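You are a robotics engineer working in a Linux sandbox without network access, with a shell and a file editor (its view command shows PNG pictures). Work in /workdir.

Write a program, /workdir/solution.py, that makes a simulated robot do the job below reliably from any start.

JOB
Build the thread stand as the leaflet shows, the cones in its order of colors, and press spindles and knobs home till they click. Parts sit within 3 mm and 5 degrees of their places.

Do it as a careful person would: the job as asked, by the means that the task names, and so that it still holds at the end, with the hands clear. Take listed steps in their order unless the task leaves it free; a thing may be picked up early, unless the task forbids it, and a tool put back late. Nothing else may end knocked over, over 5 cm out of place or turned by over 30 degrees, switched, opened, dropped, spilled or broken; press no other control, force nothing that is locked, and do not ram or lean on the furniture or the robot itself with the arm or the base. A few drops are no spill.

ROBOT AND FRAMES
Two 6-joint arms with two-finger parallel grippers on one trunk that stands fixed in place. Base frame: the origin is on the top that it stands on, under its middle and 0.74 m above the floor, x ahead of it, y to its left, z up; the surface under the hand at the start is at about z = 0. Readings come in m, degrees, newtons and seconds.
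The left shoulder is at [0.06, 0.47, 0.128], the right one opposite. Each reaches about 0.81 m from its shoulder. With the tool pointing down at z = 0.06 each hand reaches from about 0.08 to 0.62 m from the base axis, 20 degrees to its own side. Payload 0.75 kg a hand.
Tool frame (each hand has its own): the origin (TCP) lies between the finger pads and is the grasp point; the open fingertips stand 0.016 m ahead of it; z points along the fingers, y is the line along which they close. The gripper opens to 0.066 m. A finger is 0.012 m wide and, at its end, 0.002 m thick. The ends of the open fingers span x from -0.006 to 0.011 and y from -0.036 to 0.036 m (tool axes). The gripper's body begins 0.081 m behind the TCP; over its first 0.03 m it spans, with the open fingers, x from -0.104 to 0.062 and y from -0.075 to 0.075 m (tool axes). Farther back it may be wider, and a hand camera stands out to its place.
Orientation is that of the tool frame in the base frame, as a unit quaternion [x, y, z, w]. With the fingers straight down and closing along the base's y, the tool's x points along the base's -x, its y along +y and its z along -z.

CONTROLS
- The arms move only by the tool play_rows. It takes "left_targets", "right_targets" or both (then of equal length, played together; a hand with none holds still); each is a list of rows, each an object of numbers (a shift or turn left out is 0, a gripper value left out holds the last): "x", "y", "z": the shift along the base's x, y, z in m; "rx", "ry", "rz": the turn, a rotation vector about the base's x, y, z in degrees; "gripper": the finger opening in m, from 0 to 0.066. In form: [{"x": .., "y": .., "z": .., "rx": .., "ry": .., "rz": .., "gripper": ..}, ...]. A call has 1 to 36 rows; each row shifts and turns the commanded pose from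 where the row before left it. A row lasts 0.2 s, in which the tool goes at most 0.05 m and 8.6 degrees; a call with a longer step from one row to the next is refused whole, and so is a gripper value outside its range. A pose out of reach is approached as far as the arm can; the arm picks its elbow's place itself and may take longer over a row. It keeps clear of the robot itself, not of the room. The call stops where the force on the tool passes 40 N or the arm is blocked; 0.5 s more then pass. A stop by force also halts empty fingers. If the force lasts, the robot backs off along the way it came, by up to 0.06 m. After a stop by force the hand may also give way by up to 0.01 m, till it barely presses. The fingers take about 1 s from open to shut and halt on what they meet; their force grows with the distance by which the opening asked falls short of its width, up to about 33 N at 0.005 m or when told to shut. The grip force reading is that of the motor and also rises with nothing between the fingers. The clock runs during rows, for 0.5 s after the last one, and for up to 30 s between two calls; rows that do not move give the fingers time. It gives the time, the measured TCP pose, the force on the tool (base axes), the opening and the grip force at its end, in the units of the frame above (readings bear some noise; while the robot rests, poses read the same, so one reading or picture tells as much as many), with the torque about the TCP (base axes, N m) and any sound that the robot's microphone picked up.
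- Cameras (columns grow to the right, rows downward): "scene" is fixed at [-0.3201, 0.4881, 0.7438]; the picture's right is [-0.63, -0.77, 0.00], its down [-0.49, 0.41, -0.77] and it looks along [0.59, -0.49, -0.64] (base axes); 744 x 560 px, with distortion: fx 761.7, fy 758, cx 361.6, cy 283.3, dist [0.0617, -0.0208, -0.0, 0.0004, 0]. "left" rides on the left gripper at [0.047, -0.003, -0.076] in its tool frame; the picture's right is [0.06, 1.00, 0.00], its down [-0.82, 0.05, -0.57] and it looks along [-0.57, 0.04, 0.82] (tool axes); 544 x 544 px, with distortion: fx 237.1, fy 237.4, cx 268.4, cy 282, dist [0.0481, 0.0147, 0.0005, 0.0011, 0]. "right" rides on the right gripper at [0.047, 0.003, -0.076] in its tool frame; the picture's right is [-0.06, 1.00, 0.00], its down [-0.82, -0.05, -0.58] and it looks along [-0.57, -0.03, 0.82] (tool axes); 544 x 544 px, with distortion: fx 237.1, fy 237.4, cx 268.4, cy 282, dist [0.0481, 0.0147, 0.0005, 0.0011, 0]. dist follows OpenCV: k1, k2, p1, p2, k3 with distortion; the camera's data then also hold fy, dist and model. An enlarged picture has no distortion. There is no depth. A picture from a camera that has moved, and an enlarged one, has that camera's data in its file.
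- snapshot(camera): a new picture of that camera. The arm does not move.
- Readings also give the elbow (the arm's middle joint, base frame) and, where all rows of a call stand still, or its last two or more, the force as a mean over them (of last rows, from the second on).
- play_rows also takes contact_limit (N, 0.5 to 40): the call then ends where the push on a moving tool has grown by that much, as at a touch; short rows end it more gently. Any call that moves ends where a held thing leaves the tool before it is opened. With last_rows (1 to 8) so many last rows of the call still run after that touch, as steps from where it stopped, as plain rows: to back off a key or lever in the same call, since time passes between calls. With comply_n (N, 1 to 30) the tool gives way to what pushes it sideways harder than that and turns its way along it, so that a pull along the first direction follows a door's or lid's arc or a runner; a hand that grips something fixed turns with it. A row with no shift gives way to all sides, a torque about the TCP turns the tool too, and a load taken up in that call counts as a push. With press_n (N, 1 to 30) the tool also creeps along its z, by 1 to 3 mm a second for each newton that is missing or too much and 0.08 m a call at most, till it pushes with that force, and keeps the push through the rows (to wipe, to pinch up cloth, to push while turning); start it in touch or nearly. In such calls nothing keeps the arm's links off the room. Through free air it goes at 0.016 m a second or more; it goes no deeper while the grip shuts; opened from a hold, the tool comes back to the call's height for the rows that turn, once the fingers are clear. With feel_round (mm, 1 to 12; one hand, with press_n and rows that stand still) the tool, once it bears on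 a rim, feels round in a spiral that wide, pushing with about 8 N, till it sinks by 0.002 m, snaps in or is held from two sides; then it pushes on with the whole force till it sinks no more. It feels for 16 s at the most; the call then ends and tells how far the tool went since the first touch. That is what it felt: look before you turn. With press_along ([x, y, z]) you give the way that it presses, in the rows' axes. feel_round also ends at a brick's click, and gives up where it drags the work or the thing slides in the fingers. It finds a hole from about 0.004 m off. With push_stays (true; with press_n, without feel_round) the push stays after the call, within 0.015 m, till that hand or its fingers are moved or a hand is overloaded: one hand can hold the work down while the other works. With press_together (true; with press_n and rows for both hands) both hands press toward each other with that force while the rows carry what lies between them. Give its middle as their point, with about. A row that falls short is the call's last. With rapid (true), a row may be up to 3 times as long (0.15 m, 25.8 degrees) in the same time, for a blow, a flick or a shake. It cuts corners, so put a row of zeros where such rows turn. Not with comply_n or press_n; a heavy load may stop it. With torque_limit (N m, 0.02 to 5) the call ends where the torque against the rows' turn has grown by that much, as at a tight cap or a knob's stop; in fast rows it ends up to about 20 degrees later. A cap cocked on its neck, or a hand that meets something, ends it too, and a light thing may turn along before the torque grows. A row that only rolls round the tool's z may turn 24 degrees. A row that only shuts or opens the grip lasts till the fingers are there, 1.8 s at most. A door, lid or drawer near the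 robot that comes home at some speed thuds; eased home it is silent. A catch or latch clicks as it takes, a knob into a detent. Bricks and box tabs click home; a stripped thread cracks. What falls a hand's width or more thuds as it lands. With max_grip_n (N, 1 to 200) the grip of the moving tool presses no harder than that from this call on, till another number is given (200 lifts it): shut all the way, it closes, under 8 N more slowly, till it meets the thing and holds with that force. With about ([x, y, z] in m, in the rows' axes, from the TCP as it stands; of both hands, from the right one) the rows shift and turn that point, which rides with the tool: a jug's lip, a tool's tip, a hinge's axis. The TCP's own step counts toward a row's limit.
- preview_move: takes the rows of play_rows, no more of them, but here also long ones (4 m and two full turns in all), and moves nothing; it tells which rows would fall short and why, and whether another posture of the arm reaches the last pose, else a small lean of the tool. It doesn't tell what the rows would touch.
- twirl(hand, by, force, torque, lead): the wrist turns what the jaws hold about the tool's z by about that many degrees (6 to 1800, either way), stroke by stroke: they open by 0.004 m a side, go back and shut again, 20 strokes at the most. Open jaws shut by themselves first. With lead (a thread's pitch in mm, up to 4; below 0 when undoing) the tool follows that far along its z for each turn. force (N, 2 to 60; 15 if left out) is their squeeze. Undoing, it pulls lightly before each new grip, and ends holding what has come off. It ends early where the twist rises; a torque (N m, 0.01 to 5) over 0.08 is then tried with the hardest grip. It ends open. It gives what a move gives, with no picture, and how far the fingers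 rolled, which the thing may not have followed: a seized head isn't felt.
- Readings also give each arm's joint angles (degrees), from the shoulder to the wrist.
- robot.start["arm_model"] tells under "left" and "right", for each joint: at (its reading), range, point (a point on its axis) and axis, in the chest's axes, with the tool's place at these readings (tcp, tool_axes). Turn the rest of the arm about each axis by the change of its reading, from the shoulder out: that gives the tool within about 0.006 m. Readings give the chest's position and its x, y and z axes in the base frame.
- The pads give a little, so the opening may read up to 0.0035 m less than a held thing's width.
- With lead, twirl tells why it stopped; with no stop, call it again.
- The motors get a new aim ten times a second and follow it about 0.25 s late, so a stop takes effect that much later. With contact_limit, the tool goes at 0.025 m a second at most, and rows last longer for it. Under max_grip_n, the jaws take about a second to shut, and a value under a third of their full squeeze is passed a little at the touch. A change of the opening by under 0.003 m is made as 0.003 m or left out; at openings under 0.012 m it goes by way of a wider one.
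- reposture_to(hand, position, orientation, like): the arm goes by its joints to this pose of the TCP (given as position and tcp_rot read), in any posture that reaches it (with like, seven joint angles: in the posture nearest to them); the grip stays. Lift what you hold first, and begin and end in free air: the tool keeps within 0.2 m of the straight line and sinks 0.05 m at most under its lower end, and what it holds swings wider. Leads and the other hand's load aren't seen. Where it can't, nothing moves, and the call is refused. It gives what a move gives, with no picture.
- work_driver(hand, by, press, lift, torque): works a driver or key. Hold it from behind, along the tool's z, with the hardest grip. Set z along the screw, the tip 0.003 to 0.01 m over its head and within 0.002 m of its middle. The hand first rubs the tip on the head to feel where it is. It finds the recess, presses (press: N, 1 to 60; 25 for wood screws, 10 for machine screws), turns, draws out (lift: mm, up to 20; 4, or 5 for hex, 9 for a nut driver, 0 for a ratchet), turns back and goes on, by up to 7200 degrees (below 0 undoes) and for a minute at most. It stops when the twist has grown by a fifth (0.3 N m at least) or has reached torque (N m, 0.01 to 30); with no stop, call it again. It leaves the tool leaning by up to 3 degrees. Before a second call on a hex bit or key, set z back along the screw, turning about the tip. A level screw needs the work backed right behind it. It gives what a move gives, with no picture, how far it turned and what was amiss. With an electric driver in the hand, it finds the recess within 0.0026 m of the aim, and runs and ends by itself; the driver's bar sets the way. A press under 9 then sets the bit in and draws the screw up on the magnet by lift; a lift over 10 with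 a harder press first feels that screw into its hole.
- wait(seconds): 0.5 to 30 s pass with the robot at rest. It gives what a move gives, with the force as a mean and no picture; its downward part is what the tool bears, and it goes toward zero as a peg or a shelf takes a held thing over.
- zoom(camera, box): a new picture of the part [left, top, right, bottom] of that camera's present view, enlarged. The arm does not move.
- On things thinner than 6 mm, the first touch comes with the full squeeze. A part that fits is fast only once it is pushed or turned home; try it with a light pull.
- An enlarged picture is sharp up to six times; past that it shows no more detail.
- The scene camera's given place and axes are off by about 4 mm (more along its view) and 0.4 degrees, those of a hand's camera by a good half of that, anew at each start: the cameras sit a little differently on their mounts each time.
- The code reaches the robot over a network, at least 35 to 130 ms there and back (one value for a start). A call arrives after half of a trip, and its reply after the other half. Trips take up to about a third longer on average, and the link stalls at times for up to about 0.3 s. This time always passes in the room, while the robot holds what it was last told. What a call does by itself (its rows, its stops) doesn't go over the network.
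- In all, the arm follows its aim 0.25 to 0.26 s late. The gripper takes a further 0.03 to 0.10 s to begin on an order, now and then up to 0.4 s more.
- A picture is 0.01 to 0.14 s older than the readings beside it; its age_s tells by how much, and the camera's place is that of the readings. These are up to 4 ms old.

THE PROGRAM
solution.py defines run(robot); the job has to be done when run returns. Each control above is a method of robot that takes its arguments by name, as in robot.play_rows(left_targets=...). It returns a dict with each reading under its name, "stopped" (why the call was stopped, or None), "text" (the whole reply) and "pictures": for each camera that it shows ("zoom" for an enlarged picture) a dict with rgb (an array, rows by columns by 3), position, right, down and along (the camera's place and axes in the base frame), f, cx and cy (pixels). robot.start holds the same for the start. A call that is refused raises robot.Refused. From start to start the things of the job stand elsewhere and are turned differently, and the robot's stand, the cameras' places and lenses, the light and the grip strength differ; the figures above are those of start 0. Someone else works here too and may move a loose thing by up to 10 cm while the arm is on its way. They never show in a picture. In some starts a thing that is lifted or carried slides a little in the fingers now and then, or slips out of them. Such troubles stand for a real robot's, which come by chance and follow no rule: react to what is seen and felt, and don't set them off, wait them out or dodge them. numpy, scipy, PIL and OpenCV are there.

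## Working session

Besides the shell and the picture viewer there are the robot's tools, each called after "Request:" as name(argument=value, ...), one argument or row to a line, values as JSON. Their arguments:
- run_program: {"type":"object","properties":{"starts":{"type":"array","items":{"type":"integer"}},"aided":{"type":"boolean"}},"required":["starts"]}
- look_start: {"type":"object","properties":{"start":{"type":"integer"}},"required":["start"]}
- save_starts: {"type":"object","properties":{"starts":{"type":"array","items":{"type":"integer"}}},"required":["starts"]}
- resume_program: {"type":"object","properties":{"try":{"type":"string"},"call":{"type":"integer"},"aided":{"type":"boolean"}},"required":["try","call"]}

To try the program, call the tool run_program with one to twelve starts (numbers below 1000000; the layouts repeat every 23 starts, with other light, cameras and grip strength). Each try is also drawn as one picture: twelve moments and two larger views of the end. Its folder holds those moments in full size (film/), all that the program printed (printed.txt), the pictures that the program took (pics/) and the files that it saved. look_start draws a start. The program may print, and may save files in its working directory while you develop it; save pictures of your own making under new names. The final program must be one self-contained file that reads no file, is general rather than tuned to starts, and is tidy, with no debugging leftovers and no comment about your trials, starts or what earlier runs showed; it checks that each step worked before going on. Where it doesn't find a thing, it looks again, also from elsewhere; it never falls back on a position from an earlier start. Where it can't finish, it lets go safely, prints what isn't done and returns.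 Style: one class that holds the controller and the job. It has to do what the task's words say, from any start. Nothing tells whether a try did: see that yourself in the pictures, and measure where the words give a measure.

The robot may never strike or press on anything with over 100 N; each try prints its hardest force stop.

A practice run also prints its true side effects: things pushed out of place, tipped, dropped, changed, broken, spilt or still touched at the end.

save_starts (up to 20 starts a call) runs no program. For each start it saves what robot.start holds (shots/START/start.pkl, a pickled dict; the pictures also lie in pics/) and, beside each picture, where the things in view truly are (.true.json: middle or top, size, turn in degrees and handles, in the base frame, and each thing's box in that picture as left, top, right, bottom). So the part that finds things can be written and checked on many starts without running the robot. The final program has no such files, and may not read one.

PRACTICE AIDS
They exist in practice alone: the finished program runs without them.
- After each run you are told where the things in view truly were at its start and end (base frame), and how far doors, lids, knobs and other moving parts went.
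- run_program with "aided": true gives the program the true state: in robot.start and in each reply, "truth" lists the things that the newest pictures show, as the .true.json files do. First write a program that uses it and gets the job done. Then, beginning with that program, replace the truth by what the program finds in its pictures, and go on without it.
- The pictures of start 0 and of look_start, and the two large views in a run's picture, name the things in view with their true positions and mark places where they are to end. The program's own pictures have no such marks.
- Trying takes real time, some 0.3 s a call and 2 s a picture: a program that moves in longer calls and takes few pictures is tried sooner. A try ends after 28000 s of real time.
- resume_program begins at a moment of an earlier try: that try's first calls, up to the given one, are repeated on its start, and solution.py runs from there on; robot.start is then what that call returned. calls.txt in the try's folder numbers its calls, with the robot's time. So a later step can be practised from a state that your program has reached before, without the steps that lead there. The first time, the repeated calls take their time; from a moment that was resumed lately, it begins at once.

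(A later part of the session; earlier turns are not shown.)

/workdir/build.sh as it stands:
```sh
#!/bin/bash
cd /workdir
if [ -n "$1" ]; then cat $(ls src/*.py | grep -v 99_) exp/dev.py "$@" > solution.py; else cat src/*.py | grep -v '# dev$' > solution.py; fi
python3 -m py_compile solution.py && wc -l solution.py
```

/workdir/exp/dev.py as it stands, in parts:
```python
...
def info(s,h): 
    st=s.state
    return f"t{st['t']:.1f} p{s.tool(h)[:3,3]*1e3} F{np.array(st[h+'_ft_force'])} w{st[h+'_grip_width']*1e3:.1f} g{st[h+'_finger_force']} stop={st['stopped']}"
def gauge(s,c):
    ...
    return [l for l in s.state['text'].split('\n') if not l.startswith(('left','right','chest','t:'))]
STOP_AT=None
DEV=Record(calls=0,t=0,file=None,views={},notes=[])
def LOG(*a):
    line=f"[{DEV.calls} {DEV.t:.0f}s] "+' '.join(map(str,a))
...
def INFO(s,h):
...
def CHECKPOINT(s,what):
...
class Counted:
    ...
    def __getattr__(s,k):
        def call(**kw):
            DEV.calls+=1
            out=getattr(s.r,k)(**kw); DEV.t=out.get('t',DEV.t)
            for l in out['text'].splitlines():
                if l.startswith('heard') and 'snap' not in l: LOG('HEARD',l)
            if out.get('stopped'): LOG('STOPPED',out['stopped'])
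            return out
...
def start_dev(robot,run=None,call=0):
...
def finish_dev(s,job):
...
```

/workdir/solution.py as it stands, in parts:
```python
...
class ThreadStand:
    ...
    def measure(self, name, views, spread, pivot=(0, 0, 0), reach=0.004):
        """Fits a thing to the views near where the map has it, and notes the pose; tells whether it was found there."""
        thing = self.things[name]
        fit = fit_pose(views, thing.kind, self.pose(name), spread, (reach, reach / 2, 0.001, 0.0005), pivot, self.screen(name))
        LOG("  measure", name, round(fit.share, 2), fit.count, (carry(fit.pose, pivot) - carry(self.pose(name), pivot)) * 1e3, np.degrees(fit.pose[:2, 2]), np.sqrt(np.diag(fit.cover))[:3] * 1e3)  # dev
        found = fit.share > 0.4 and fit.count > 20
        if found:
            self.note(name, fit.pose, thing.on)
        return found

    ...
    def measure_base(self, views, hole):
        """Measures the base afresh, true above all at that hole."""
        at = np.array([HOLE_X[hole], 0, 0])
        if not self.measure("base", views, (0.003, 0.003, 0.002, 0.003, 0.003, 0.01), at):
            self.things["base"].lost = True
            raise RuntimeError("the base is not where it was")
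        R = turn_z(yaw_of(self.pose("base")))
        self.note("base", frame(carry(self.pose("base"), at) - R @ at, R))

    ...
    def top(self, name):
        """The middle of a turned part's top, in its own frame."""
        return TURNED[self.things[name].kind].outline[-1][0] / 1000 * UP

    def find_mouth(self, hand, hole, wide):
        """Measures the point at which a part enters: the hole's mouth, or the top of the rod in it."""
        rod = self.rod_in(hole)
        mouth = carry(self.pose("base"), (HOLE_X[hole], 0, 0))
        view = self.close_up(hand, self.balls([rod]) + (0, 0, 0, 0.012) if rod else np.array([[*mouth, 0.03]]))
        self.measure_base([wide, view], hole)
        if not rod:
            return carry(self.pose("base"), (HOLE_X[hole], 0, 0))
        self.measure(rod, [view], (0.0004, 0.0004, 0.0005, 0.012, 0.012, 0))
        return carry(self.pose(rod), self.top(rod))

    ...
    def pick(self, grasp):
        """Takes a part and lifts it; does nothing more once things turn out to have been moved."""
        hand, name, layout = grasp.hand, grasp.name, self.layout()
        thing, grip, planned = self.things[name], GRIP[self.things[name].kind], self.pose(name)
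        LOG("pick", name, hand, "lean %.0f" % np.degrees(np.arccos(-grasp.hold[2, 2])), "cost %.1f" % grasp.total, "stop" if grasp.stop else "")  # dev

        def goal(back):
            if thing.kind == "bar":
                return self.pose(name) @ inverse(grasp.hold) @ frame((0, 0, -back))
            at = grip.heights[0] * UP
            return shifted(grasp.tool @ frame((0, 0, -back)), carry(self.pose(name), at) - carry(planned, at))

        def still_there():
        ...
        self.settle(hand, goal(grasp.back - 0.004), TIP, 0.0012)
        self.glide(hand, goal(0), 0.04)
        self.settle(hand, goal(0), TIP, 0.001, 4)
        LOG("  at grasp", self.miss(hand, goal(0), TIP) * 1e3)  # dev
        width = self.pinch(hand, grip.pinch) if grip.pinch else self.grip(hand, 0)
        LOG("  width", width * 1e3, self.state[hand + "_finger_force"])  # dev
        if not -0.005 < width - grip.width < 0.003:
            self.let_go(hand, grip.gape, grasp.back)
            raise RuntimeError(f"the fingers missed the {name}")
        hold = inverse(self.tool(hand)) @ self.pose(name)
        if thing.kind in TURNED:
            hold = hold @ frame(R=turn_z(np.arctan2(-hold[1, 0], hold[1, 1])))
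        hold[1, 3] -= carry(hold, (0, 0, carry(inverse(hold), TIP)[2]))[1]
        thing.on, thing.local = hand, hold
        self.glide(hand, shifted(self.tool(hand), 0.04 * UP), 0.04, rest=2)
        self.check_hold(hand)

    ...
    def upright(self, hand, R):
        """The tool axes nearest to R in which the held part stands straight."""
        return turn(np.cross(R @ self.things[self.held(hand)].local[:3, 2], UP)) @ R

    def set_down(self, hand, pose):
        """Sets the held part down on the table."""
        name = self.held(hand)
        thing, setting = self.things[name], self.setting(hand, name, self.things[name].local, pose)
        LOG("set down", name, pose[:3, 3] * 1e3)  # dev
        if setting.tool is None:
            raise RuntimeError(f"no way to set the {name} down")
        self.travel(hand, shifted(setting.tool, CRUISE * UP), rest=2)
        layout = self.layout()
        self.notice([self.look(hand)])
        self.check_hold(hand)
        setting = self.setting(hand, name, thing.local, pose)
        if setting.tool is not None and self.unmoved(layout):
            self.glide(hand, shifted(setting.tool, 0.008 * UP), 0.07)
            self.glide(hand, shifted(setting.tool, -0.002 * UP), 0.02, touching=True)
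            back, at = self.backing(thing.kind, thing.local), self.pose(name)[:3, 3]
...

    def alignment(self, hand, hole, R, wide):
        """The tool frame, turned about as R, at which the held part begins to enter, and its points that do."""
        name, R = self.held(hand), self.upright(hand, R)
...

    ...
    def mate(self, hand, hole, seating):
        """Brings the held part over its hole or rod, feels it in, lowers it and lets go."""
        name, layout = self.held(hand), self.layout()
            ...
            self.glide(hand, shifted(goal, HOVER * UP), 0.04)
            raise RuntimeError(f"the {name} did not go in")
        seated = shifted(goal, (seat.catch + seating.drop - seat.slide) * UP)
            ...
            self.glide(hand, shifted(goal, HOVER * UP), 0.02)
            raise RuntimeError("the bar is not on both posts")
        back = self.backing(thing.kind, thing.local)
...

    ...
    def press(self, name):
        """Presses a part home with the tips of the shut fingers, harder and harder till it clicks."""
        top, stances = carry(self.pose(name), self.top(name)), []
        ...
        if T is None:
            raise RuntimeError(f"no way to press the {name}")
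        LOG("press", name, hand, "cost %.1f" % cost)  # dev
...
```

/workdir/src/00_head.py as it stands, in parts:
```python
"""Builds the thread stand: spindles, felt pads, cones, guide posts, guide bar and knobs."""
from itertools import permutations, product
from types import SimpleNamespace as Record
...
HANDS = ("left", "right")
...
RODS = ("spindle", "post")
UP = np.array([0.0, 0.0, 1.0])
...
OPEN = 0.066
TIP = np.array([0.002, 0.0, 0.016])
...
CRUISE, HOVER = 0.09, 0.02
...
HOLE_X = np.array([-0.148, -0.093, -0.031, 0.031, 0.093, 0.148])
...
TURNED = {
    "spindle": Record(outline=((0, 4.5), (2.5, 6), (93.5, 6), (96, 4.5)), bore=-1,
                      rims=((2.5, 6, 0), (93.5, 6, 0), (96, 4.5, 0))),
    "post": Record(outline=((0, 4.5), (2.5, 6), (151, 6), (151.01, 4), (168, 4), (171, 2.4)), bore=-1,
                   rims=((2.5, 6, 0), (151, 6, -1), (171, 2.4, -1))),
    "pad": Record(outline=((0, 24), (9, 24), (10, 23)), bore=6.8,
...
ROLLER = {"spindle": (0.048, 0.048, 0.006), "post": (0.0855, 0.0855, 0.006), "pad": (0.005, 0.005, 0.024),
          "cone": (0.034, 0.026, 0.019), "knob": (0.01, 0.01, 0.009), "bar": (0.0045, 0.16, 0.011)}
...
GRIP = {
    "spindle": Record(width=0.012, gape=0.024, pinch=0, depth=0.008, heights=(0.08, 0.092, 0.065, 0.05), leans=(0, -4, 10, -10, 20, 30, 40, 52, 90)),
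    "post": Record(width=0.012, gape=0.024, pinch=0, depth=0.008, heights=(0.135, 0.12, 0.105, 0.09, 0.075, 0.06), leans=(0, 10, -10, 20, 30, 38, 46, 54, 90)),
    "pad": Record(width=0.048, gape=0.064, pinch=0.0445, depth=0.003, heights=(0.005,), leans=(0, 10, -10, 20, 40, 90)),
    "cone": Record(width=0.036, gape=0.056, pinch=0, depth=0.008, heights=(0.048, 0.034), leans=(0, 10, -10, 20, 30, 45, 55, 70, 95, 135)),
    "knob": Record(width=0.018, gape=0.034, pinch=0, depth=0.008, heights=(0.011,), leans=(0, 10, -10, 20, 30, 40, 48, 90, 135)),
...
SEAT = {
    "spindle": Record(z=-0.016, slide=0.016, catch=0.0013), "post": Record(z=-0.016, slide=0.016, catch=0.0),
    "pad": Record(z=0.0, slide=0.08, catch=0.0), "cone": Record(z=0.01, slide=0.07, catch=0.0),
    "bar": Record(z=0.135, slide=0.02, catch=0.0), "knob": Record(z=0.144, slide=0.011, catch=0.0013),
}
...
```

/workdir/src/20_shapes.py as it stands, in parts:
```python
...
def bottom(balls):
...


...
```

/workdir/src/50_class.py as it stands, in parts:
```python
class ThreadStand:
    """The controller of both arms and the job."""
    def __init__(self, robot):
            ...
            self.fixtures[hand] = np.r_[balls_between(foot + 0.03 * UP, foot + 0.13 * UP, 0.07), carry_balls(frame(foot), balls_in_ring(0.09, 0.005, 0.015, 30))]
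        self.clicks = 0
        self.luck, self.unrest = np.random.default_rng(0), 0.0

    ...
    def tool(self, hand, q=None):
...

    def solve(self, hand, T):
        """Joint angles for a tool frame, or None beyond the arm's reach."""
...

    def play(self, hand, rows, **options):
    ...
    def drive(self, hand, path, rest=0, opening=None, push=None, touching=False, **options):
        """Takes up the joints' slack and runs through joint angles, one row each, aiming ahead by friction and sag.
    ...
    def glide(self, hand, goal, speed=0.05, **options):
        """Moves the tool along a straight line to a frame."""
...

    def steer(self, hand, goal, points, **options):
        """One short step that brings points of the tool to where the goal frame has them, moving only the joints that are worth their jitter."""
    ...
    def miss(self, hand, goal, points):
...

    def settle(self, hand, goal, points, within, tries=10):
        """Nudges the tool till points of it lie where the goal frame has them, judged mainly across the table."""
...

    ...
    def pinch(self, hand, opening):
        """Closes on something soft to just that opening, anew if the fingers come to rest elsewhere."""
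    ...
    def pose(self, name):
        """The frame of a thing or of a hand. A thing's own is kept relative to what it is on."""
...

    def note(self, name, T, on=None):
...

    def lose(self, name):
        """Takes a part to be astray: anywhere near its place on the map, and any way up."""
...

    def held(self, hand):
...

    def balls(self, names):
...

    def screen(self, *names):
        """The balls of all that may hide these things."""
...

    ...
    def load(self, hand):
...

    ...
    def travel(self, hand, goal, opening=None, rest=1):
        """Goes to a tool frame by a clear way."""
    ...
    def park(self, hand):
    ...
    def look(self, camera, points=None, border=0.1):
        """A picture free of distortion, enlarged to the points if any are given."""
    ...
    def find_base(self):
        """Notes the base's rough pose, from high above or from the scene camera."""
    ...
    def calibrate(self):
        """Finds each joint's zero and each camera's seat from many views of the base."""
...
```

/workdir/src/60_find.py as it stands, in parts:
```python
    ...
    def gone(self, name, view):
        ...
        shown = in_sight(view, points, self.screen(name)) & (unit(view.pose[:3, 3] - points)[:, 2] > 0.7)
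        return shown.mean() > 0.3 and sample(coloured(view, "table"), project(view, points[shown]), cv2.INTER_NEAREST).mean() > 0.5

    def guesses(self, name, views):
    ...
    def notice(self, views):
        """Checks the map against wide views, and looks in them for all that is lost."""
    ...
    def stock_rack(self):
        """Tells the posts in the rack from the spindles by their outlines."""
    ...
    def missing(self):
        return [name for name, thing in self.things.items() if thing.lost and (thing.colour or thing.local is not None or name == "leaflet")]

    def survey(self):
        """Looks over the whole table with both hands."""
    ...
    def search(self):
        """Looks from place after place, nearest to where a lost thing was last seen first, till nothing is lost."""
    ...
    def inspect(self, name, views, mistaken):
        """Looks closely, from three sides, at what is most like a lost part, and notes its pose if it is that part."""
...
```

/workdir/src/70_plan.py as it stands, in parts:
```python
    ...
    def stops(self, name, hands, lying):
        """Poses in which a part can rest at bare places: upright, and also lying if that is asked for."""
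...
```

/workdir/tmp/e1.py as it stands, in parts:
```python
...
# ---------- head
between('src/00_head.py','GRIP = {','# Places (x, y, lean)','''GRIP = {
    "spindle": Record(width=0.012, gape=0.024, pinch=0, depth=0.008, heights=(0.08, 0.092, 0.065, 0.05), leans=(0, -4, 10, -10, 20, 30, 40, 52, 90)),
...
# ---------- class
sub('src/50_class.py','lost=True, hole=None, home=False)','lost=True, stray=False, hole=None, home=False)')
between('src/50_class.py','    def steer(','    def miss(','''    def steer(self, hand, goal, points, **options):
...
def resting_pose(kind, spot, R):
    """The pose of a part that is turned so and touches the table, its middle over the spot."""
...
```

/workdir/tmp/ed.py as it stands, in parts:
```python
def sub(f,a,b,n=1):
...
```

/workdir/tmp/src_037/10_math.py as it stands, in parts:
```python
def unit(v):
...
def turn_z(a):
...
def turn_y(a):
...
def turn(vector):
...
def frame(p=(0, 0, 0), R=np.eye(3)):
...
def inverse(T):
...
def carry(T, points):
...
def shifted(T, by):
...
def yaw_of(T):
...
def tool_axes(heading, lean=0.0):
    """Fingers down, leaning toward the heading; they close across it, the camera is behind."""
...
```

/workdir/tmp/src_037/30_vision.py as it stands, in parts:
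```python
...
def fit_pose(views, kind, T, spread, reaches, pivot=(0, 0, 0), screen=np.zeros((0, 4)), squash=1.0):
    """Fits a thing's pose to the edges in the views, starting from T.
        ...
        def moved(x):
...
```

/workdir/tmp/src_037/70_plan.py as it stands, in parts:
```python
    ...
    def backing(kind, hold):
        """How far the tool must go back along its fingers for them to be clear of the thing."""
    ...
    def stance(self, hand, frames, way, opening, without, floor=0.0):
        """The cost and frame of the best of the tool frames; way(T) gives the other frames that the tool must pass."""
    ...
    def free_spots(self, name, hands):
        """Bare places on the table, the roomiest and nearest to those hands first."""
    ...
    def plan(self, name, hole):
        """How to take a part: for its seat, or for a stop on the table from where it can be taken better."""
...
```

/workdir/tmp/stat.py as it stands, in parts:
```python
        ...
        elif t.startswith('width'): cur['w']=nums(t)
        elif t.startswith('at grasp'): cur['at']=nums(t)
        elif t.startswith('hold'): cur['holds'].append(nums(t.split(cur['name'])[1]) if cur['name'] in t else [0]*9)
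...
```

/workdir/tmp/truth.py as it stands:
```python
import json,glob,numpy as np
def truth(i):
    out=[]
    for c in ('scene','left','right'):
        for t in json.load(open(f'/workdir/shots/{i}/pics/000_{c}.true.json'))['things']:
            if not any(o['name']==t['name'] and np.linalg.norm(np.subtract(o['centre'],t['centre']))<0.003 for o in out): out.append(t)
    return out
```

```bash
cd /workdir && cat > src/75_handle.py <<'EOF'

    # ---- Measuring parts

    def close_up(self, hand, balls):
        return self.look(hand, np.concatenate([balls[:, :3] + balls[:, 3:] * way for way in np.r_[np.eye(3), -np.eye(3)]]))

    def measure(self, name, views, spread, pivot=(0, 0, 0), reach=0.004):
        """Fits a thing to the views near where the map has it, and notes the pose; tells whether it was found there."""
        thing = self.things[name]
        fit = fit_pose(views, thing.kind, self.pose(name), spread, (reach, reach / 2, 0.001, 0.0005), pivot, self.screen(name))
        LOG("  measure", name, round(fit.share, 2), fit.count, (carry(fit.pose, pivot) - carry(self.pose(name), pivot)) * 1e3, np.degrees(fit.pose[:2, 2]), np.sqrt(np.diag(fit.cover))[:3] * 1e3)  # dev
        found = fit.share > 0.35 and fit.count > 20
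        if found:
            self.note(name, fit.pose, thing.on)
        return found

    def locate(self, hand, name):
        """Measures where a part lies, from close by; it counts as lost if it is not there."""
        thing, upward = self.things[name], np.abs(self.pose(name)[2, :3])
        swing = 0.003 + 0.007 * (thing.kind in RODS) + 0.04 * upward
        spread = np.r_[0.004 - 0.0025 * upward, swing * (1, 1, thing.kind == "bar")]
        pivot = GRIP[thing.kind].heights[0] if upward[2] > 0.7 else ROLLER[thing.kind][0]
        thing.lost = not self.measure(name, [self.close_up(hand, self.balls([name]))], spread, pivot * UP, 0.005)
        return not thing.lost

    def measure_hold(self, hand):
        """Measures how the held part sits in the fingers, where it may have slid or swung; tells whether it was seen."""
        name, width = self.held(hand), self.width(hand)
        thing, grip = self.things[name], GRIP[self.things[name].kind]
        if width < 0.3 * grip.width:
            return False
        view = self.close_up(hand, self.balls([name]) + (0, 0, 0, 0.008))
        pivot, best, best_score = carry(inverse(thing.local), TIP - grip.depth * UP), None, 0.25
        spread = (0.002, 0.0007, 0.003, 0.015, 0.05, 0.02 * (name == "bar"))
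        squash = min(1.0, (width + 0.001) / grip.width) if grip.pinch else 1.0
        for doubt, swing, sink in sorted((min(0.6 * abs(a) + 8 * abs(b), 0.25), a, b) for a in np.arange(-8, 9) * 0.07 for b in (0, 0.005, 0.01, -0.004)):
            if best_score + doubt > 0.68:
                break
            T = view.tool @ thing.local @ frame(pivot - sink * UP, turn_y(swing)) @ frame(-pivot)
            fit = fit_pose([view], thing.kind, T, spread, (0.003, 0.0015, 0.0007, 0.0005), pivot, squash=squash)
            if fit.share - doubt > best_score and fit.count > 20:
                best, best_score = fit, fit.share - doubt
        LOG("  hold", name, "unseen") if best is None else LOG("  hold", name, round(best.share, 2), best.count, "moved", (inverse(view.tool) @ best.pose - thing.local)[:3, 3] * 1e3, np.degrees((inverse(view.tool) @ best.pose - thing.local)[:3, 2]), "w", round(self.width(hand) * 1e3, 1))  # dev
        if best:
            thing.local = inverse(view.tool) @ best.pose
        return best is not None

    def check_hold(self, hand):
        if not self.measure_hold(hand):
            raise RuntimeError(f"the {self.held(hand)} is not seen in the fingers")

    def measure_base(self, views, hole):
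        """Measures the base afresh, true above all at that hole."""
        at = np.array([HOLE_X[hole], 0, 0])
        if not self.measure("base", views, (0.003, 0.003, 0.002, 0.003, 0.003, 0.01), at):
            self.things["base"].lost = True
            raise RuntimeError("the base is not where it was")
        R = turn_z(yaw_of(self.pose("base")))
        self.note("base", frame(carry(self.pose("base"), at) - R @ at, R))

    def rod_in(self, hole):
        return self.part_at("spindle", hole) or self.part_at("post", hole)

    def top(self, name):
        """The middle of a turned part's top, in its own frame."""
        return TURNED[self.things[name].kind].outline[-1][0] / 1000 * UP

    def find_mouth(self, hand, hole, wide):
        """Measures the point at which a part enters: the hole's mouth, or the top of the rod in it."""
        rod = self.rod_in(hole)
        mouth = carry(self.pose("base"), (HOLE_X[hole], 0, 0))
        view = self.close_up(hand, self.balls([rod]) + (0, 0, 0, 0.012) if rod else np.array([[*mouth, 0.03]]))
        self.measure_base([wide, view], hole)
        if not rod:
            return carry(self.pose("base"), (HOLE_X[hole], 0, 0))
        self.measure(rod, [view], (0.0004, 0.0004, 0.0005, 0.012, 0.012, 0))
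        return carry(self.pose(rod), self.top(rod))

    def claim_seat(self, name):
        """Notes a part as seated if it sits at a free seat that it may have; tells whether it does."""
        thing = self.things[name]
        for hole in self.holes(thing.kind):
            off = inverse(self.seat(thing.kind, hole)) @ self.pose(name)
            straight = off[2, 2] > np.cos(np.radians(5)) and (name != "bar" or abs(off[1, 0]) < 0.03)
            if (straight and np.hypot(*off[:2, 3]) < 0.003 and abs(off[2, 3] - SEAT[thing.kind].catch) < 0.0035
                    and name in self.candidates(thing.kind, hole) and not self.part_at(thing.kind, hole)):
                self.note(name, self.pose(name), "base")
                thing.hole, thing.stray = hole, False
                return True
        return False

    # ---- Handling parts

    def layout(self):
        return np.array([np.zeros(3) if thing.lost else self.pose(name)[:3, 3] for name, thing in self.things.items() if thing.on not in HANDS])

    def unmoved(self, layout):
        return np.abs(self.layout() - layout).max() < 0.006

    def pick(self, grasp):
        """Takes a part and lifts it; does nothing more once things turn out to have been moved."""
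        hand, name = grasp.hand, grasp.name
        thing, grip = self.things[name], GRIP[self.things[name].kind]
        LOG("pick", name, hand, "lean %.0f" % np.degrees(np.arccos(-grasp.hold[2, 2])), "cost %.1f" % grasp.total, "" if grasp.stop is None else f"stop {grasp.stop[:3, 3] * 1e3} {grasp.stop[:3, 2]}", "gape", grasp.gape, np.array(grasp.out).ravel() * 1e3)  # dev
        self.note(name, grasp.pose, thing.on)
        layout = self.layout()

        def goal(back):
            return self.pose(name) @ inverse(grasp.hold) @ frame((0, 0, -back))

        def still_there():
            found = self.locate(hand, name)
            self.notice([self.look(hand)])
            return found and self.unmoved(layout)

        self.park(HANDS[hand == "left"])
        self.travel(hand, grasp.watch, opening=grasp.gape, rest=3)
        if not still_there():
            return
        if np.linalg.norm(goal(grasp.back)[:3, 3] - grasp.watch[:3, 3]) > 0.015:
            self.glide(hand, goal(grasp.back), 0.09, rest=2)
            if not still_there():
                return
        self.settle(hand, goal(grasp.back - 0.004), TIP, 0.0012)
        self.glide(hand, goal(0), 0.04)
        self.settle(hand, goal(0), TIP, 0.001, 4)
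        LOG("  at grasp", self.miss(hand, goal(0), TIP) * 1e3)  # dev
        width = self.pinch(hand, grip.pinch) if grip.pinch else self.grip(hand, 0)
        LOG("  width", width * 1e3, self.state[hand + "_finger_force"])  # dev
        if not -0.005 < width - grip.width < 0.003:
            self.let_go(hand, grasp.gape, grasp.back)
            self.lose(name)
            raise RuntimeError(f"the fingers missed the {name}")
        T = self.tool(hand)
        hold = inverse(T) @ self.pose(name)
        if thing.kind in TURNED:
            hold = hold @ frame(R=turn_z(np.arctan2(-hold[1, 0], hold[1, 1])))
        hold[1, 3] -= carry(hold, (0, 0, carry(inverse(hold), TIP)[2]))[1]
        thing.on, thing.local = hand, hold
        for shift in grasp.out:
            self.glide(hand, shifted(T, shift), 0.04, rest=2)
        self.check_hold(hand)

    def let_go(self, hand, opening, back):
        self.grip(hand, min(opening, OPEN))
        self.glide(hand, self.tool(hand) @ frame((0, 0, -back)), 0.06, rest=1)

    def upright(self, hand, R):
        """The tool axes nearest to R in which the held part stands straight."""
        return turn(np.cross(R @ self.things[self.held(hand)].local[:3, 2], UP)) @ R

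    def set_down(self, hand, pose):
        """Sets the held part down on the table, unless the place turns out to be taken or the hold to have changed."""
        name = self.held(hand)
        thing, setting = self.things[name], self.setting(hand, name, self.things[name].local, pose)
        LOG("set down", name, pose[:3, 3] * 1e3, pose[:3, 2])  # dev
        if setting.tool is None:
            return
        self.travel(hand, shifted(setting.tool, CRUISE * UP), rest=2)
        layout = self.layout()
        self.notice([self.look(hand)])
        self.measure_hold(hand)
        setting = self.setting(hand, name, thing.local, pose)
        if setting.tool is not None and self.unmoved(layout):
            self.glide(hand, shifted(setting.tool, 0.008 * UP), 0.07)
            self.glide(hand, shifted(setting.tool, -0.002 * UP), 0.02, touching=True)
            LOG("  down at", self.pose(name)[:3, 3] * 1e3)  # dev
            back = self.backing(thing.kind, thing.local)
            self.note(name, shifted(self.pose(name), (pose[2, 3] - self.pose(name)[2, 3]) * UP))
            thing.stray = pose[2, 2] < 0.99 or thing.kind in (*RODS, "bar")
            self.let_go(hand, GRIP[thing.kind].width + 0.012, back)
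            if not self.locate(hand, name):
                self.lose(name)

    def put_away(self, hand):
        """Sets the held part down at any bare place: at rest if that can be done, else as it hangs in the fingers."""
        name = self.held(hand)
        thing = self.things[name]
        hanging = [resting_pose(thing.kind, spot, tool_axes(heading) @ thing.local[:3, :3])
                   for spot in self.free_spots(name, [hand]) for heading in np.radians(np.arange(0, 360, 60))]
        for poses in (self.stops(name, [hand], lying=True), hanging):
            setting = min((self.setting(hand, name, thing.local, pose) for pose in poses), key=lambda setting: setting.cost, default=None)
            if setting and setting.tool is not None:
                return self.set_down(hand, setting.pose)
        raise RuntimeError(f"no way to set the {name} down")

    def alignment(self, hand, hole, R, wide):
        """The tool frame, turned about as R, at which the held part begins to enter, and its points that do."""
        name, R = self.held(hand), self.upright(hand, R)
        hold = self.things[name].local
        if name != "bar":
            return frame(self.find_mouth(hand, hole, wide) - R @ hold[:3, 3], R), hold[None, :3, 3]
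        self.find_mouth(hand, 5 * int(R[:, 0] @ self.pose("base")[:3, 0] < 0), wide)
        tips = np.array([carry(self.pose(rod), self.top(rod)) for rod in map(self.rod_in, (0, 5))])
        along, wanted = R @ hold[:3, 0], unit(tips[1] - tips[0])
        R = turn_z(np.cross(along, wanted)[2] / (along @ wanted)) @ R
        return frame(tips.mean(0) - R @ hold[:3, 3], R), carry(hold, np.outer(HOLE_X[::5], (1, 0, 0)))

    def enter(self, hand, goal, feet):
        """Brings the feet down just past the goal frame, on the line along which the shoulder alone moves them; tells whether they went in."""
        reach = carry(goal, feet).mean(0) - self.arm[hand].shoulder
        slant = UP - reach[2] * reach * (1, 1, 0) / (reach[:2] @ reach[:2])
        trace = []  # dev
        self.glide(hand, shifted(goal, 0.009 * slant), 0.04)
        for height in (0.0065, 0.004, 0.002):
            self.steer(hand, shifted(goal, height * slant), feet)
        self.settle(hand, shifted(goal, 0.002 * slant), feet, 0.0005 + 0.0002 * len(feet))
        trace.append(self.miss(hand, goal, feet).ravel() * 1e3)  # dev
        for height, due in ((-0.002, 9), (-0.006, -0.0008), (-0.008, -0.0033)):
            self.steer(hand, shifted(goal, (height + 0.002) * UP - 0.002 * slant), feet, touching=True)
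            trace.append(self.miss(hand, goal, feet).ravel() * 1e3)  # dev
            reached = self.miss(hand, goal, feet)[:, 2].mean()
            if not -0.0037 < reached < due:
                break
        LOG("  try", *np.round(trace, 1))  # dev
        return reached < -0.0037

    def mate(self, hand, hole, seating):
        """Brings the held part over its hole or rod, feels it in, lowers it and lets go."""
        name, layout = self.held(hand), self.layout()
        thing, seat = self.things[name], SEAT[self.things[name].kind]
        LOG("mate", name, hole, "cost %.1f" % seating.cost, seating.drop)  # dev
        self.travel(hand, seating.hover, rest=3)
        wide, planned, clicks = self.look(hand), thing.local, self.clicks
        self.notice([wide])
        self.check_hold(hand)
        if not self.unmoved(layout) or np.abs(thing.local - planned)[:3, 2:].max(0) @ (1, 12) > 0.12:
            return
        goal, feet = self.alignment(hand, hole, seating.tool[:3, :3], wide)
        if not self.enter(hand, shifted(goal, self.luck.normal(0, min(0.0003 * self.unrest, 0.001), 3) * (1, 1, 0)), feet):
            self.glide(hand, shifted(goal, HOVER * UP), 0.04)
            raise RuntimeError(f"the {name} did not go in")
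        seated = shifted(goal, (seat.catch + seating.drop - seat.slide) * UP)
        for _ in range(3):
            self.glide(hand, shifted(seated, -0.001 * UP), 0.03, touching=True, rest=1)
            short = self.miss(hand, seated, feet)[:, 2].mean()
            if short < 0.002:
                break
        LOG("  lowered", self.miss(hand, seated, feet).ravel() * 1e3, INFO(self, hand))  # dev
        if name == "bar" and short > 0.006:
            self.glide(hand, shifted(goal, HOVER * UP), 0.02)
            raise RuntimeError("the bar is not on both posts")
        back = self.backing(thing.kind, thing.local)
        self.note(name, shifted(self.seat(thing.kind, hole), seat.catch * UP))
        self.let_go(hand, GRIP[thing.kind].width + 0.012, back)
        tilt = 0.01 if thing.kind in RODS else 0.005
        view = self.close_up(hand, self.balls([name]))
        if not (self.measure(name, [view], (0.001, 0.001, 0.003, tilt, tilt, 0.01 * (name == "bar"))) and self.claim_seat(name)):
            self.lose(name)
            raise RuntimeError(f"the {name} is not seen at its seat")
        thing.home = self.clicks > clicks

    def press(self, name):
        """Presses a part home with the tips of the shut fingers, harder and harder till it clicks."""
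        thing, top, stances = self.things[name], carry(self.pose(name), self.top(name)), []
        for hand in HANDS:
            frames = [frame(top - R @ TIP, R) for R in (tool_axes(heading) for heading in np.radians(np.arange(0, 360, 12)))]
            cost, T = self.stance(hand, frames, lambda T: [shifted(T, 0.03 * UP)], 0, name)
            stances.append((cost + 10 * np.linalg.norm(top - self.arm[hand].shoulder), hand, T))
        cost, hand, T = min(stances, key=lambda stance: stance[0])
        if T is None:
            raise RuntimeError(f"no way to press the {name}")
        LOG("press", name, hand, "cost %.1f" % cost)  # dev
        self.park(HANDS[hand == "left"])
        self.travel(hand, shifted(T, 0.03 * UP), opening=0, rest=3)
        wide = self.look(hand)
        view = self.close_up(hand, self.balls([name]) + (0, 0, 0, 0.01))
        self.measure_base([wide, view], thing.hole)
        if not self.measure(name, [view], (0.001, 0.001, 0.0015, 0.012, 0.012, 0)):
            self.lose(name)
            raise RuntimeError(f"the {name} is not seen at its seat")
        goal = shifted(T, carry(self.pose(name), self.top(name)) - top)
        top, clicks = carry(goal, TIP), self.clicks
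        self.glide(hand, shifted(goal, 0.008 * UP), 0.05)
        self.settle(hand, shifted(goal, 0.003 * UP), TIP, 0.0008)
        self.steer(hand, shifted(goal, -0.002 * UP), TIP, touching=True)
        for force in (12, 22, 28, 33, 38, 43, 48):
            stopped = self.drive(hand, [self.solve(hand, goal)], rest=1, push=(top, -force * UP))
            LOG("  push", force, self.miss(hand, goal, TIP) * 1e3, INFO(self, hand), self.clicks - clicks)  # dev
            if stopped or self.clicks > clicks or np.linalg.norm(self.miss(hand, goal, TIP)) > 0.008:
                break
        self.drive(hand, [self.solve(hand, goal)], touching=True)
        self.glide(hand, shifted(goal, 0.03 * UP), 0.05, rest=1)
        if self.clicks == clicks:
            raise RuntimeError(f"the {name} did not click")
        thing.home = True
        self.note(name, shifted(self.pose(name), -SEAT[thing.kind].catch * UP), "base")
EOF
cat > src/80_job.py <<'EOF'

    # ---- The job

    def holes(self, kind):
        """The holes at which parts of a kind belong, in the order in which they are served."""
        rising = [int(hole) for hole in np.argsort(carry(self.pose("base"), np.outer(HOLE_X, (1, 0, 0)))[:, 1])]
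        inner, ends = rising[1:5], rising[::5]
        return {"spindle": inner, "pad": inner[::-1], "cone": inner, "post": ends, "bar": [0], "knob": ends[::-1]}[kind]

    def candidates(self, kind, hole):
        """The parts that may still go to that hole."""
        return [name for name, thing in self.things.items()
                if thing.kind == kind and thing.hole is None and (kind != "cone" or thing.colour == self.order[hole - 1])]

    def part_at(self, kind, hole):
        return next((name for name, thing in self.things.items() if thing.kind == kind and thing.hole == hole), None)

    def open_steps(self):
        """What is still to do, in the leaflet's order."""
        steps = []
        for kind in ("spindle", "pad", "cone", "post", "bar", "knob"):
            parts = {hole: self.things.get(self.part_at(kind, hole)) for hole in self.holes(kind)}
            steps += [("fit", kind, hole) for hole, part in parts.items() if not part]
            steps += [("press home", kind, hole) for hole, part in parts.items() if SEAT[kind].catch and not (part and part.home)]
        return steps

    def fetch(self, kind, hole):
        """Takes a part for that hole, one that has gone astray first, and sets it down again if it needs another grip."""
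        names = [name for name in self.candidates(kind, hole) if not self.things[name].lost]
        for group in ([name for name in names if self.things[name].stray], [name for name in names if not self.things[name].stray]):
            grasp = min(filter(None, (self.plan(name, hole) for name in group)), key=lambda grasp: grasp.total, default=None)
            if grasp:
                self.pick(grasp)
                if grasp.stop is not None and self.held(grasp.hand):
                    self.set_down(grasp.hand, grasp.stop)
                return
        raise RuntimeError(f"no {kind} can be taken")

    def advance(self, step, tries):
        """Makes the next move toward a step; a part that will not go in is set down and taken anew."""
        action, kind, hole = step
        hand = next(filter(self.held, HANDS), None)
        if hand:
            name = self.held(hand)
            wanted = action == "fit" and name in self.candidates(kind, hole) and tries % 7 > 0
            seating = self.seating(hand, name, self.things[name].local, hole) if wanted else None
            if seating and seating.cost < np.inf:
                self.mate(hand, hole, seating)
            else:
                self.put_away(hand)
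        elif self.missing() and self.search():
            return
        elif action == "fit":
            self.fetch(kind, hole)
        else:
            self.press(self.part_at(kind, hole))

    def recover(self):
        """Finds out whether a part that was carried is still in the fingers."""
        for hand in filter(self.held, HANDS):
            name = self.held(hand)
            self.play(hand, [{}] * 4)
            if not self.measure_hold(hand) and self.grip(hand, 0) < 0.004:
                self.note(name, shifted(self.pose(name), -bottom(self.balls([name])) * UP))
                self.lose(name)

    def prepare(self):
        self.find_base()
        self.calibrate()
        CHECKPOINT(self, "calibrated")  # dev
        self.survey()
        CHECKPOINT(self, "surveyed")  # dev

    def build(self):
        """Works through the open steps, with other choices after each trouble."""
        tries = Counter()
        while True:
            step = next((step for step in self.open_steps() if step[0] == "fit" or tries[step] < 5), None)
            if step is None or tries[step] == 30:
                return
            if step[1] == STOP_AT: return  # dev
            if not tries[step]:
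                self.unrest = 0.0
            CHECKPOINT(self, step)  # dev
            tries[step] += 1
            try:
                self.advance(step, tries[step])
            except RuntimeError as trouble:
                LOG("TROUBLE", trouble)  # dev
                self.unrest += 0.7
                self.recover()

    def withdraw(self):
        """Sets down what is still held and takes both hands out of the way, open."""
        for hand in sorted(HANDS, key=lambda hand: not self.held(hand)):
            for _ in range(3):
                try:
                    if self.held(hand):
                        self.put_away(hand)
                    if not self.held(hand):
                        self.park(hand)
                        self.grip(hand, OPEN)
                        break
                except RuntimeError as trouble:
                    print(f"While withdrawing: {trouble}.")

    def run(self):
        try:
            self.prepare()
            self.build()
            undone = [f"{action} the {kind}" + f" at hole {hole + 1} of 6" * (kind != "bar") for action, kind, hole in self.open_steps()]
        except RuntimeError as trouble:
            undone = [f"build the stand ({trouble})"]
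        self.withdraw()
        print("Not done: " + "; ".join(undone) + "." if undone else "The thread stand is built.")
EOF
cat > src/99_run.py <<'EOF'


def run(robot):
    ThreadStand(robot).run()
EOF
python3 - <<'EOF'
import sys; sys.path.insert(0,'tmp')
from ed import *
sub('src/00_head.py','from itertools import','from collections import Counter\nfrom itertools import')
sub('exp/dev.py','STOP_AT=None\n','STOP_AT=None\nVERBOSE=False\n')
sub('exp/dev.py',"    return s\ndef resume","    for t in s.things.values():\n        if not hasattr(t,'stray'): t.stray=False\n    return s\ndef resume")
sub('exp/dev.py',"if out.get('stopped'): LOG('STOPPED',out['stopped'])","if out.get('stopped'): LOG('stopped' if 'in row 1 ' in out['stopped'] and 'left the tool' in out['stopped'] and len(list(kw.values())[0])==1 else 'STOPPED',out['stopped'][:70])")
EOF
grep -n "def search" -A22 src/60_find.py
```

```text
111:    def search(self):
112-        """Looks from place after place, nearest to where a lost thing was last seen first, till nothing is lost."""
113-        places = [(x, y, heading) for x in (0.06, 0.17, 0.28, 0.39, 0.5)
114-                  for y, heading in ((-0.42, 0.3), (-0.28, -0.5), (-0.12, 0.6), (0.0, 0.0), (0.12, -0.6), (0.28, 0.5), (0.42, -0.3))]
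115-        views, mistaken = [], []
116-        while self.missing() and places:
117-            known = [self.pose(name)[:2, 3] for name in self.missing() if self.things[name].local is not None]
118-            places.sort(key=lambda place: min([np.linalg.norm(place[:2] - last) for last in known], default=0))
119-            x, y, heading = places.pop(0)
120-            hand = HANDS[y < 0]
121-            frames = [frame((x, y, 0.26) - 0.15 * R[:, 2] * (1, 1, 0), R) for R in (tool_axes(heading, lean) for lean in (0, 0.25, 0.5))]
122-            goal = next((T for T in frames if self.strain(hand, T) < 4), None)
123-            view = None if goal is None else self.outlook(hand, goal)
124-            if view:
125-                views.append(view)
126-                self.notice([view])
127-                for name in self.missing():
128-                    if self.things[name].lost and self.things[name].kind in ROLLER:
129-                        self.inspect(name, views, mistaken)
130-
131-    def likely_poses(self, name, views, mistaken):
132-        """The poses at which the last views show something like a part that may lie any way up."""
133-        thing = self.things[name]
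```

```bash
cd /workdir && python3 - <<'EOF'
import sys; sys.path.insert(0,'tmp')
from ed import *
sub('src/80_job.py','''    def advance(self, step, tries):''','''    def advance(self, action, kind, hole):''')
sub('src/80_job.py','''        action, kind, hole = step
        hand =''','''        hand =''')
sub('src/80_job.py','and tries % 7 > 0','and self.offers < 6')
sub('src/80_job.py','''        elif self.missing() and self.search():
            return
''','''        elif self.missing():
            self.search()
''')
sub('src/80_job.py','self.advance(step, tries[step])','self.advance(*step)')
sub('src/75_handle.py','''        thing.on, thing.local = hand, hold
''','''        thing.on, thing.local, self.offers = hand, hold, 0
''')
sub('src/75_handle.py','''        self.travel(hand, seating.hover, rest=3)
''','''        self.offers += 1
        self.travel(hand, seating.hover, rest=3)
''')
sub('src/50_class.py','''        self.clicks = 0
''','''        self.clicks, self.offers, self.searches = 0, 0, Counter()
''')
sub('src/60_find.py','''        return [name for name, thing in self.things.items() if thing.lost and (thing.colour or thing.local is not None or name == "leaflet")]
''','''        """The lost things that are still worth a search."""
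        return [name for name, thing in self.things.items()
                if thing.lost and self.searches[name] < 2 and (thing.colour or thing.local is not None or name == "leaflet")]
''')
sub('src/60_find.py','''                        self.inspect(name, views, mistaken)

''','''                        self.inspect(name, views, mistaken)
        self.searches.update(self.missing())

''')
sub('src/60_find.py','''        self.search()
        self.stock_rack()''','''        self.search()
        for name in ("leaflet", "rack"):
            if self.things[name].lost:
                raise RuntimeError(f"the {name} was not found")
        self.stock_rack()''')
sub('exp/dev.py',"    return s\ndef resume","    if not hasattr(s,'searches'): s.searches=Counter(); s.offers=0\n    return s\ndef resume")
EOF
cat > exp/full.py <<'EOF'
def run(robot):
    s=start_dev(robot)
    def job():
        s.prepare(); s.build(); s.withdraw()
        if s.open_steps(): raise RuntimeError(str(s.open_steps()[:2]))
    finish_dev(s,job)
EOF
cat > exp/j3.py <<'EOF'
def run(robot):
    s=start_dev(robot,'039_start24',341)
    for n,t in s.things.items():
        if t.hole==-1: s.lose(n)
    def job():
        s.search()
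        for n,t in s.things.items():
            if t.stray: LOG('found',n,t.lost,carry(s.pose(n),ROLLER[t.kind][0]*UP)*1e3,s.pose(n)[:3,2])
    finish_dev(s,job)
EOF
./build.sh exp/j3.py; cat runs/039_start24/log.txt | grep dropped; tail -3 runs/039_start24/calls.txt; cat tmp/st.py
```

```text
1912 solution.py
[93 181s] dropped green cone [261.61   4.   120.58]
[116 234s] dropped spindle 4 [268.37 -53.91  41.72]
[138 284s] dropped spindle 3 [233.19 197.6   99.27]
[162 328s] dropped blue cone [279.74 -30.43 119.93]
[187 371s] dropped knob 2 [ 250.22 -149.67  155.82]
[207 407s] dropped post 2 [267.15 118.08 109.99]
[231 456s] dropped spindle 1 [ 274.47 -118.28   44.46]
[256 513s] dropped yellow cone [ 347.16 -100.62  124.47]
[278 556s] dropped post 1 [411.14  86.2  117.  ]
[300 595s] dropped bar [478.05  58.31 193.71]
339 652.1 s play_rows
340 652.2 s zoom
341 652.3 s snapshot
exec(open('/workdir/tmp/off.py').read())
import time
D=pickle.load(open(f'/workdir/runs/039_start24/drops.pkl','rb'))
s=load_state(None,'/workdir/runs/039_start24/state_341.pkl')
ims=[]; luck=np.random.default_rng(0)
def go(name,ks):
    vs=[unpack(D[k]['view']) for k in ks]; s.things=pickle.loads(D[ks[0]]['things']); th=s.things[name]
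    t=time.time()
    known=np.r_[s.fixtures['trunk'],s.balls(n for n,o in s.things.items() if not o.lost and (n=='leaflet' or (o.colour==th.colour if th.colour else n not in('base','rack','rest'))))]
    ev=[evidence(v,th.colour,known) for v in vs]
    c=roller_poses(ev,th.kind,luck); t1=time.time()-t
    mid,half,r=ROLLER[th.kind]; size=max(half,r)
    fits=[fit_pose(vs,th.kind,T,(0.004,0.004,0.004,0.004/size,0.004/size,0.004/size*(th.kind=='bar')),(0.005,0.003,0.0015,0.001),mid*UP,s.screen(name)) for _,T in c]
    order=np.argsort([-f.share*(f.count>40) for f in fits])
    print(name,ks,'%.1f %.1fs'%(t1,time.time()-t),'like',np.array([a for a,_ in c[::2]][:6]))
    for k in order[:3]: print('    ',k,round(c[k][0],2),round(fits[k].share,2),fits[k].count,carry(fits[k].pose,mid*UP)*1e3,fits[k].pose[:3,2])
    for v in vs[:2]:
        im=v.rgb.copy()
        if len(c): draw(v,c[0][1],th.kind,im,(0,0,255)); draw(v,fits[order[0]].pose,th.kind,im)
        ims.append(im[:400])
for g in map(int,sys.argv[1:]):
    go(D[3*g]['tag'],list(range(3*g,3*g+3)))
show(ims,4,0.68)
```

View /workdir/runs/039_start24/film.png

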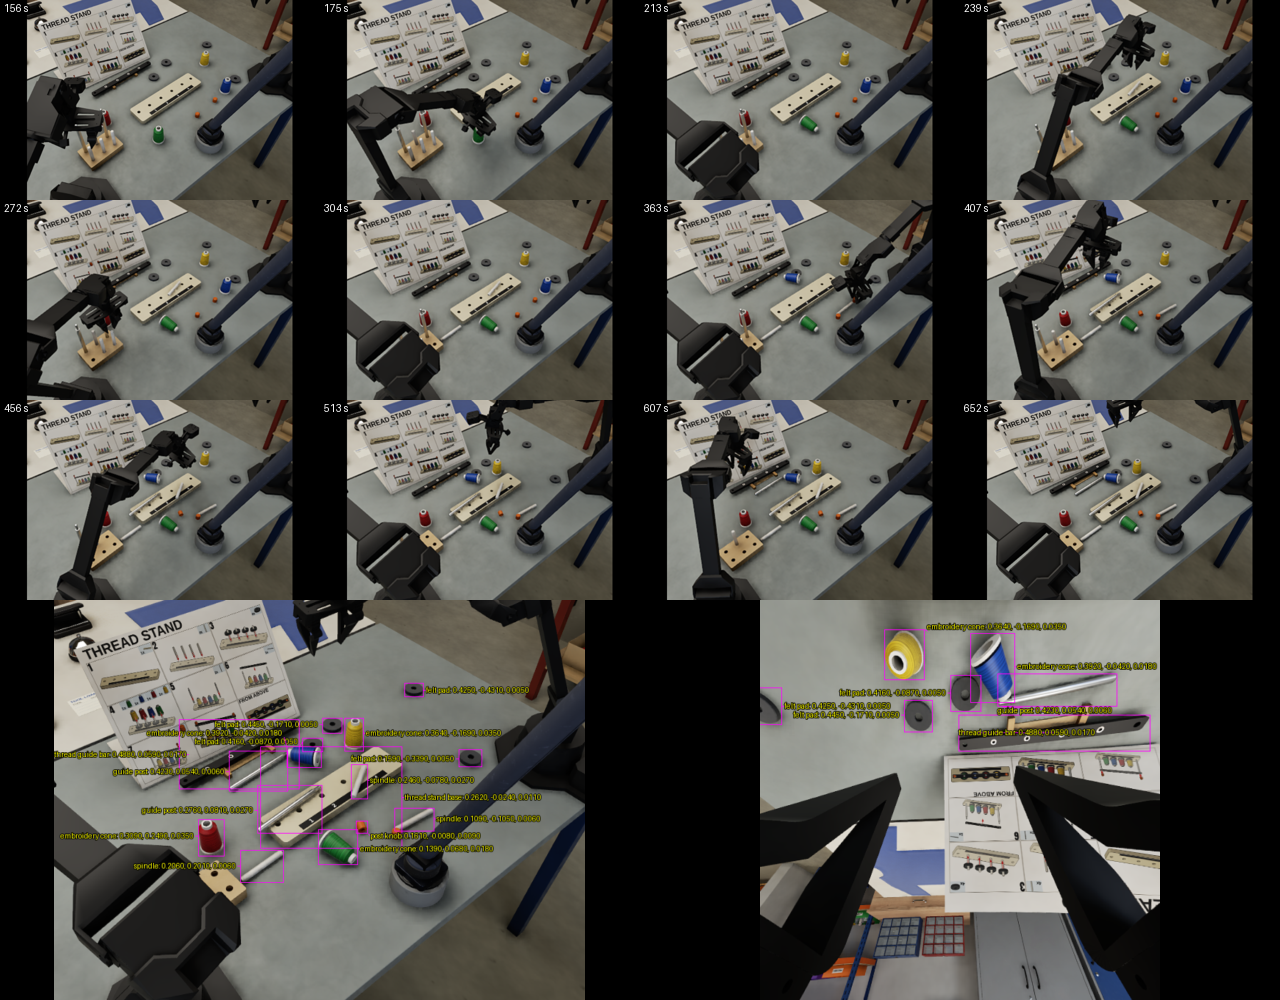

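Request:
resume_program(
  try="039_start24",
  call=341,
)

```text
start 24: the program ran to its end; ended at 1229 s after 250 calls; force stops 0; side effects: none; picture: runs/040_start24/film.png
truly, at the start (base frame, m): thread stand base middle [0.262, -0.024, 0.011], turned -87.0 degrees; felt pad middle [0.4, -0.06, 0.005], turned 110.0 degrees; embroidery cone middle [0.328, -0.312, 0.035], turned 16.0 degrees; felt pad middle [0.159, -0.339, 0.005], turned 75.0 degrees; embroidery cone middle [0.309, 0.249, 0.035], turned -86.0 degrees; felt pad middle [0.445, -0.171, 0.005], turned -73.0 degrees; embroidery cone middle [0.141, -0.249, 0.035], turned -74.0 degrees; felt pad middle [0.425, -0.431, 0.005], turned 124.0 degrees; embroidery cone middle [0.122, 0.136, 0.035], turned -126.0 degrees; thread guide bar middle [0.473, 0.059, 0.017], turned -86.0 degrees; guide post middle [0.227, 0.373, 0.091], turned -85.0 degrees; guide post middle [0.235, 0.283, 0.091], turned -85.0 degrees; spindle middle [0.183, 0.369, 0.053], turned -85.0 degrees; spindle middle [0.187, 0.324, 0.053], turned -85.0 degrees; spindle middle [0.191, 0.28, 0.053], turned -85.0 degrees; spindle middle [0.231, 0.328, 0.053], turned -85.0 degrees
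truly, at the end (base frame, m): thread stand base middle [0.262, -0.024, 0.011], turned -87.0 degrees; felt pad middle [0.416, -0.087, 0.005], turned 83.0 degrees; embroidery cone middle [0.364, -0.169, 0.035], turned 23.0 degrees; felt pad middle [0.159, -0.339, 0.005], turned 75.0 degrees; embroidery cone middle [0.309, 0.249, 0.035], turned -86.0 degrees; felt pad middle [0.445, -0.171, 0.005], turned -73.0 degrees; embroidery cone middle [0.392, -0.042, 0.018], turned 139.0 degrees; felt pad middle [0.425, -0.431, 0.005], turned 124.0 degrees; embroidery cone middle [0.139, 0.068, 0.018], turned -93.0 degrees; thread guide bar middle [0.488, 0.059, 0.017], turned -88.0 degrees; guide post middle [0.423, 0.054, 0.006], turned 6.0 degrees; guide post middle [0.276, 0.081, 0.027], turned -173.0 degrees; spindle middle [0.109, -0.105, 0.006], turned 175.0 degrees; spindle middle [0.246, -0.078, 0.027], turned -146.0 degrees; spindle middle [0.206, 0.201, 0.006], turned 4.0 degrees; spindle middle [0.23, 0.329, 0.053], turned -85.0 degrees
[529 1085s] GONE blue cone [364.59 -58.08  21.48]
[541 1111s] GONE green cone [174.88  78.17  20.6 ]
finished calls 591 cpu 115
```

```bash
cd /workdir; grep -v likely runs/040_start24/log.txt | cut -c1-170
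```

```text
[356 676s] inspected bar 0 0.28 157 [496.48  13.13  26.97] [ 0.11 -0.08  0.99]
[366 697s] inspected yellow cone 3 0.85 550 [ 366.56 -165.86   34.57] [-0. -0.  1.]
[377 726s] inspected green cone 3 0.5 226 [141.68  71.46  17.66] [-0.98 -0.2  -0.09]
[387 753s] inspected knob 2 3 0.53 152 [162.28  -5.11   9.39] [ 0.92 -0.39 -0.  ]
[404 791s] inspected spindle 1 3 0.47 166 [210.11 205.97   6.07] [ 0.07 -1.    0.  ]
[425 828s] inspected spindle 3 2 0.45 104 [427.79  49.89   2.9 ] [-0.09  1.    0.  ]
[442 868s] inspected spindle 4 3 0.0 0 [468.4   82.64  10.53] [ 0.08 -1.   -0.01]
[453 899s] inspected post 1 3 0.41 91 [278.24 104.97  19.92] [-0.1   0.99 -0.02]
[465 933s] inspected post 2 3 0.53 90 [229.29 -31.68   0.9 ] [ 0.04 -1.   -0.  ]
[495 1003s] inspected bar 1 0.05 15 [ 187.37 -113.38  120.17] [-0.02  0.1   0.99]
[505 1024s] inspected blue cone 3 0.54 220 [392.84 -39.35  18.81] [ 0.83  0.55 -0.08]
[529 1085s] GONE blue cone [364.59 -58.08  21.48]
[530 1085s] inspected spindle 4 1 0.82 37 [225.05  64.4   10.24] [-0.04  1.   -0.05]
[541 1111s] GONE green cone [174.88  78.17  20.6 ]
[555 1131s] inspected post 2 2 0.43 64 [474.75  45.89   5.05] [ 0.08 -1.   -0.03]
[558 1142s] inspected bar 0 0.6 281 [493.71  67.24  12.66] [-0.04 -0.02  1.  ]
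[570 1175s] inspected green cone 3 0.56 250 [141.38  71.57  17.48] [-0.98 -0.2  -0.08]
[581 1204s] inspected blue cone 3 0.52 210 [392.74 -39.46  18.76] [ 0.83  0.55 -0.08]
[591 1227s] inspected spindle 4 3 0.52 192 [247.91 -74.81  27.16] [ 0.55 -0.84 -0.01]
[591 1227s] found bar False [493.71  67.24  12.66] [-0.04 -0.02  1.  ]
[591 1227s] found yellow cone False [ 366.56 -165.86   34.57] [-0. -0.  1.]
[591 1227s] found green cone False [141.38  71.57  17.48] [-0.98 -0.2  -0.08]
[591 1227s] found blue cone False [392.74 -39.46  18.76] [ 0.83  0.55 -0.08]
[591 1227s] found knob 2 False [162.28  -5.11   9.39] [ 0.92 -0.39 -0.  ]
[591 1227s] found spindle 1 False [210.11 205.97   6.07] [ 0.07 -1.    0.  ]
[591 1227s] found spindle 3 False [427.79  49.89   2.9 ] [-0.09  1.    0.  ]
[591 1227s] found spindle 4 False [247.91 -74.81  27.16] [-0.55  0.84  0.01]
[591 1227s] found post 1 False [278.24 104.97  19.92] [-0.1   0.99 -0.02]
[591 1227s] found post 2 False [474.75  45.89   5.05] [ 0.08 -1.   -0.03]
[591 1227s] finished
[591 1227s] checkpoint end
```

```bash
cd /workdir && python3 - <<'EOF'
exec(open('tmp/off.py').read())
M=pickle.load(open('runs/040_start24/meta.pkl','rb')); print(list(M))
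EOF
ls runs/040_start24/pics | wc -l
```

```text
[343, 346, 347, 349, 350, 352, 353, 355, 356, 359, 360, 362, 363, 365, 366, 368, 369, 372, 373, 376, 377, 379, 380, 382, 383, 386, 387, 390, 391, 394, 395, 397, 398, 400, 401, 403, 404, 406, 407, 409, 410, 412, 413, 415, 416, 418, 419, 421, 422, 424, 425, 427, 428, 430, 431, 433, 434, 437, 438, 441, 442, 444, 445, 448, 449, 452, 453, 456, 457, 460, 461, 464, 465, 468, 470, 471, 474, 475, 478, 479, 482, 483, 486, 487, 490, 491, 494, 495, 497, 498, 501, 502, 504, 505, 507, 508, 511, 512, 514, 515, 518, 519, 521, 522, 525, 526, 529, 530, 533, 534, 537, 538, 541, 542, 544, 545, 547, 548, 550, 551, 554, 555, 558, 561, 562, 565, 566, 569, 570, 573, 574, 577, 578, 580, 581, 583, 584, 587, 588, 590, 591]
284
```

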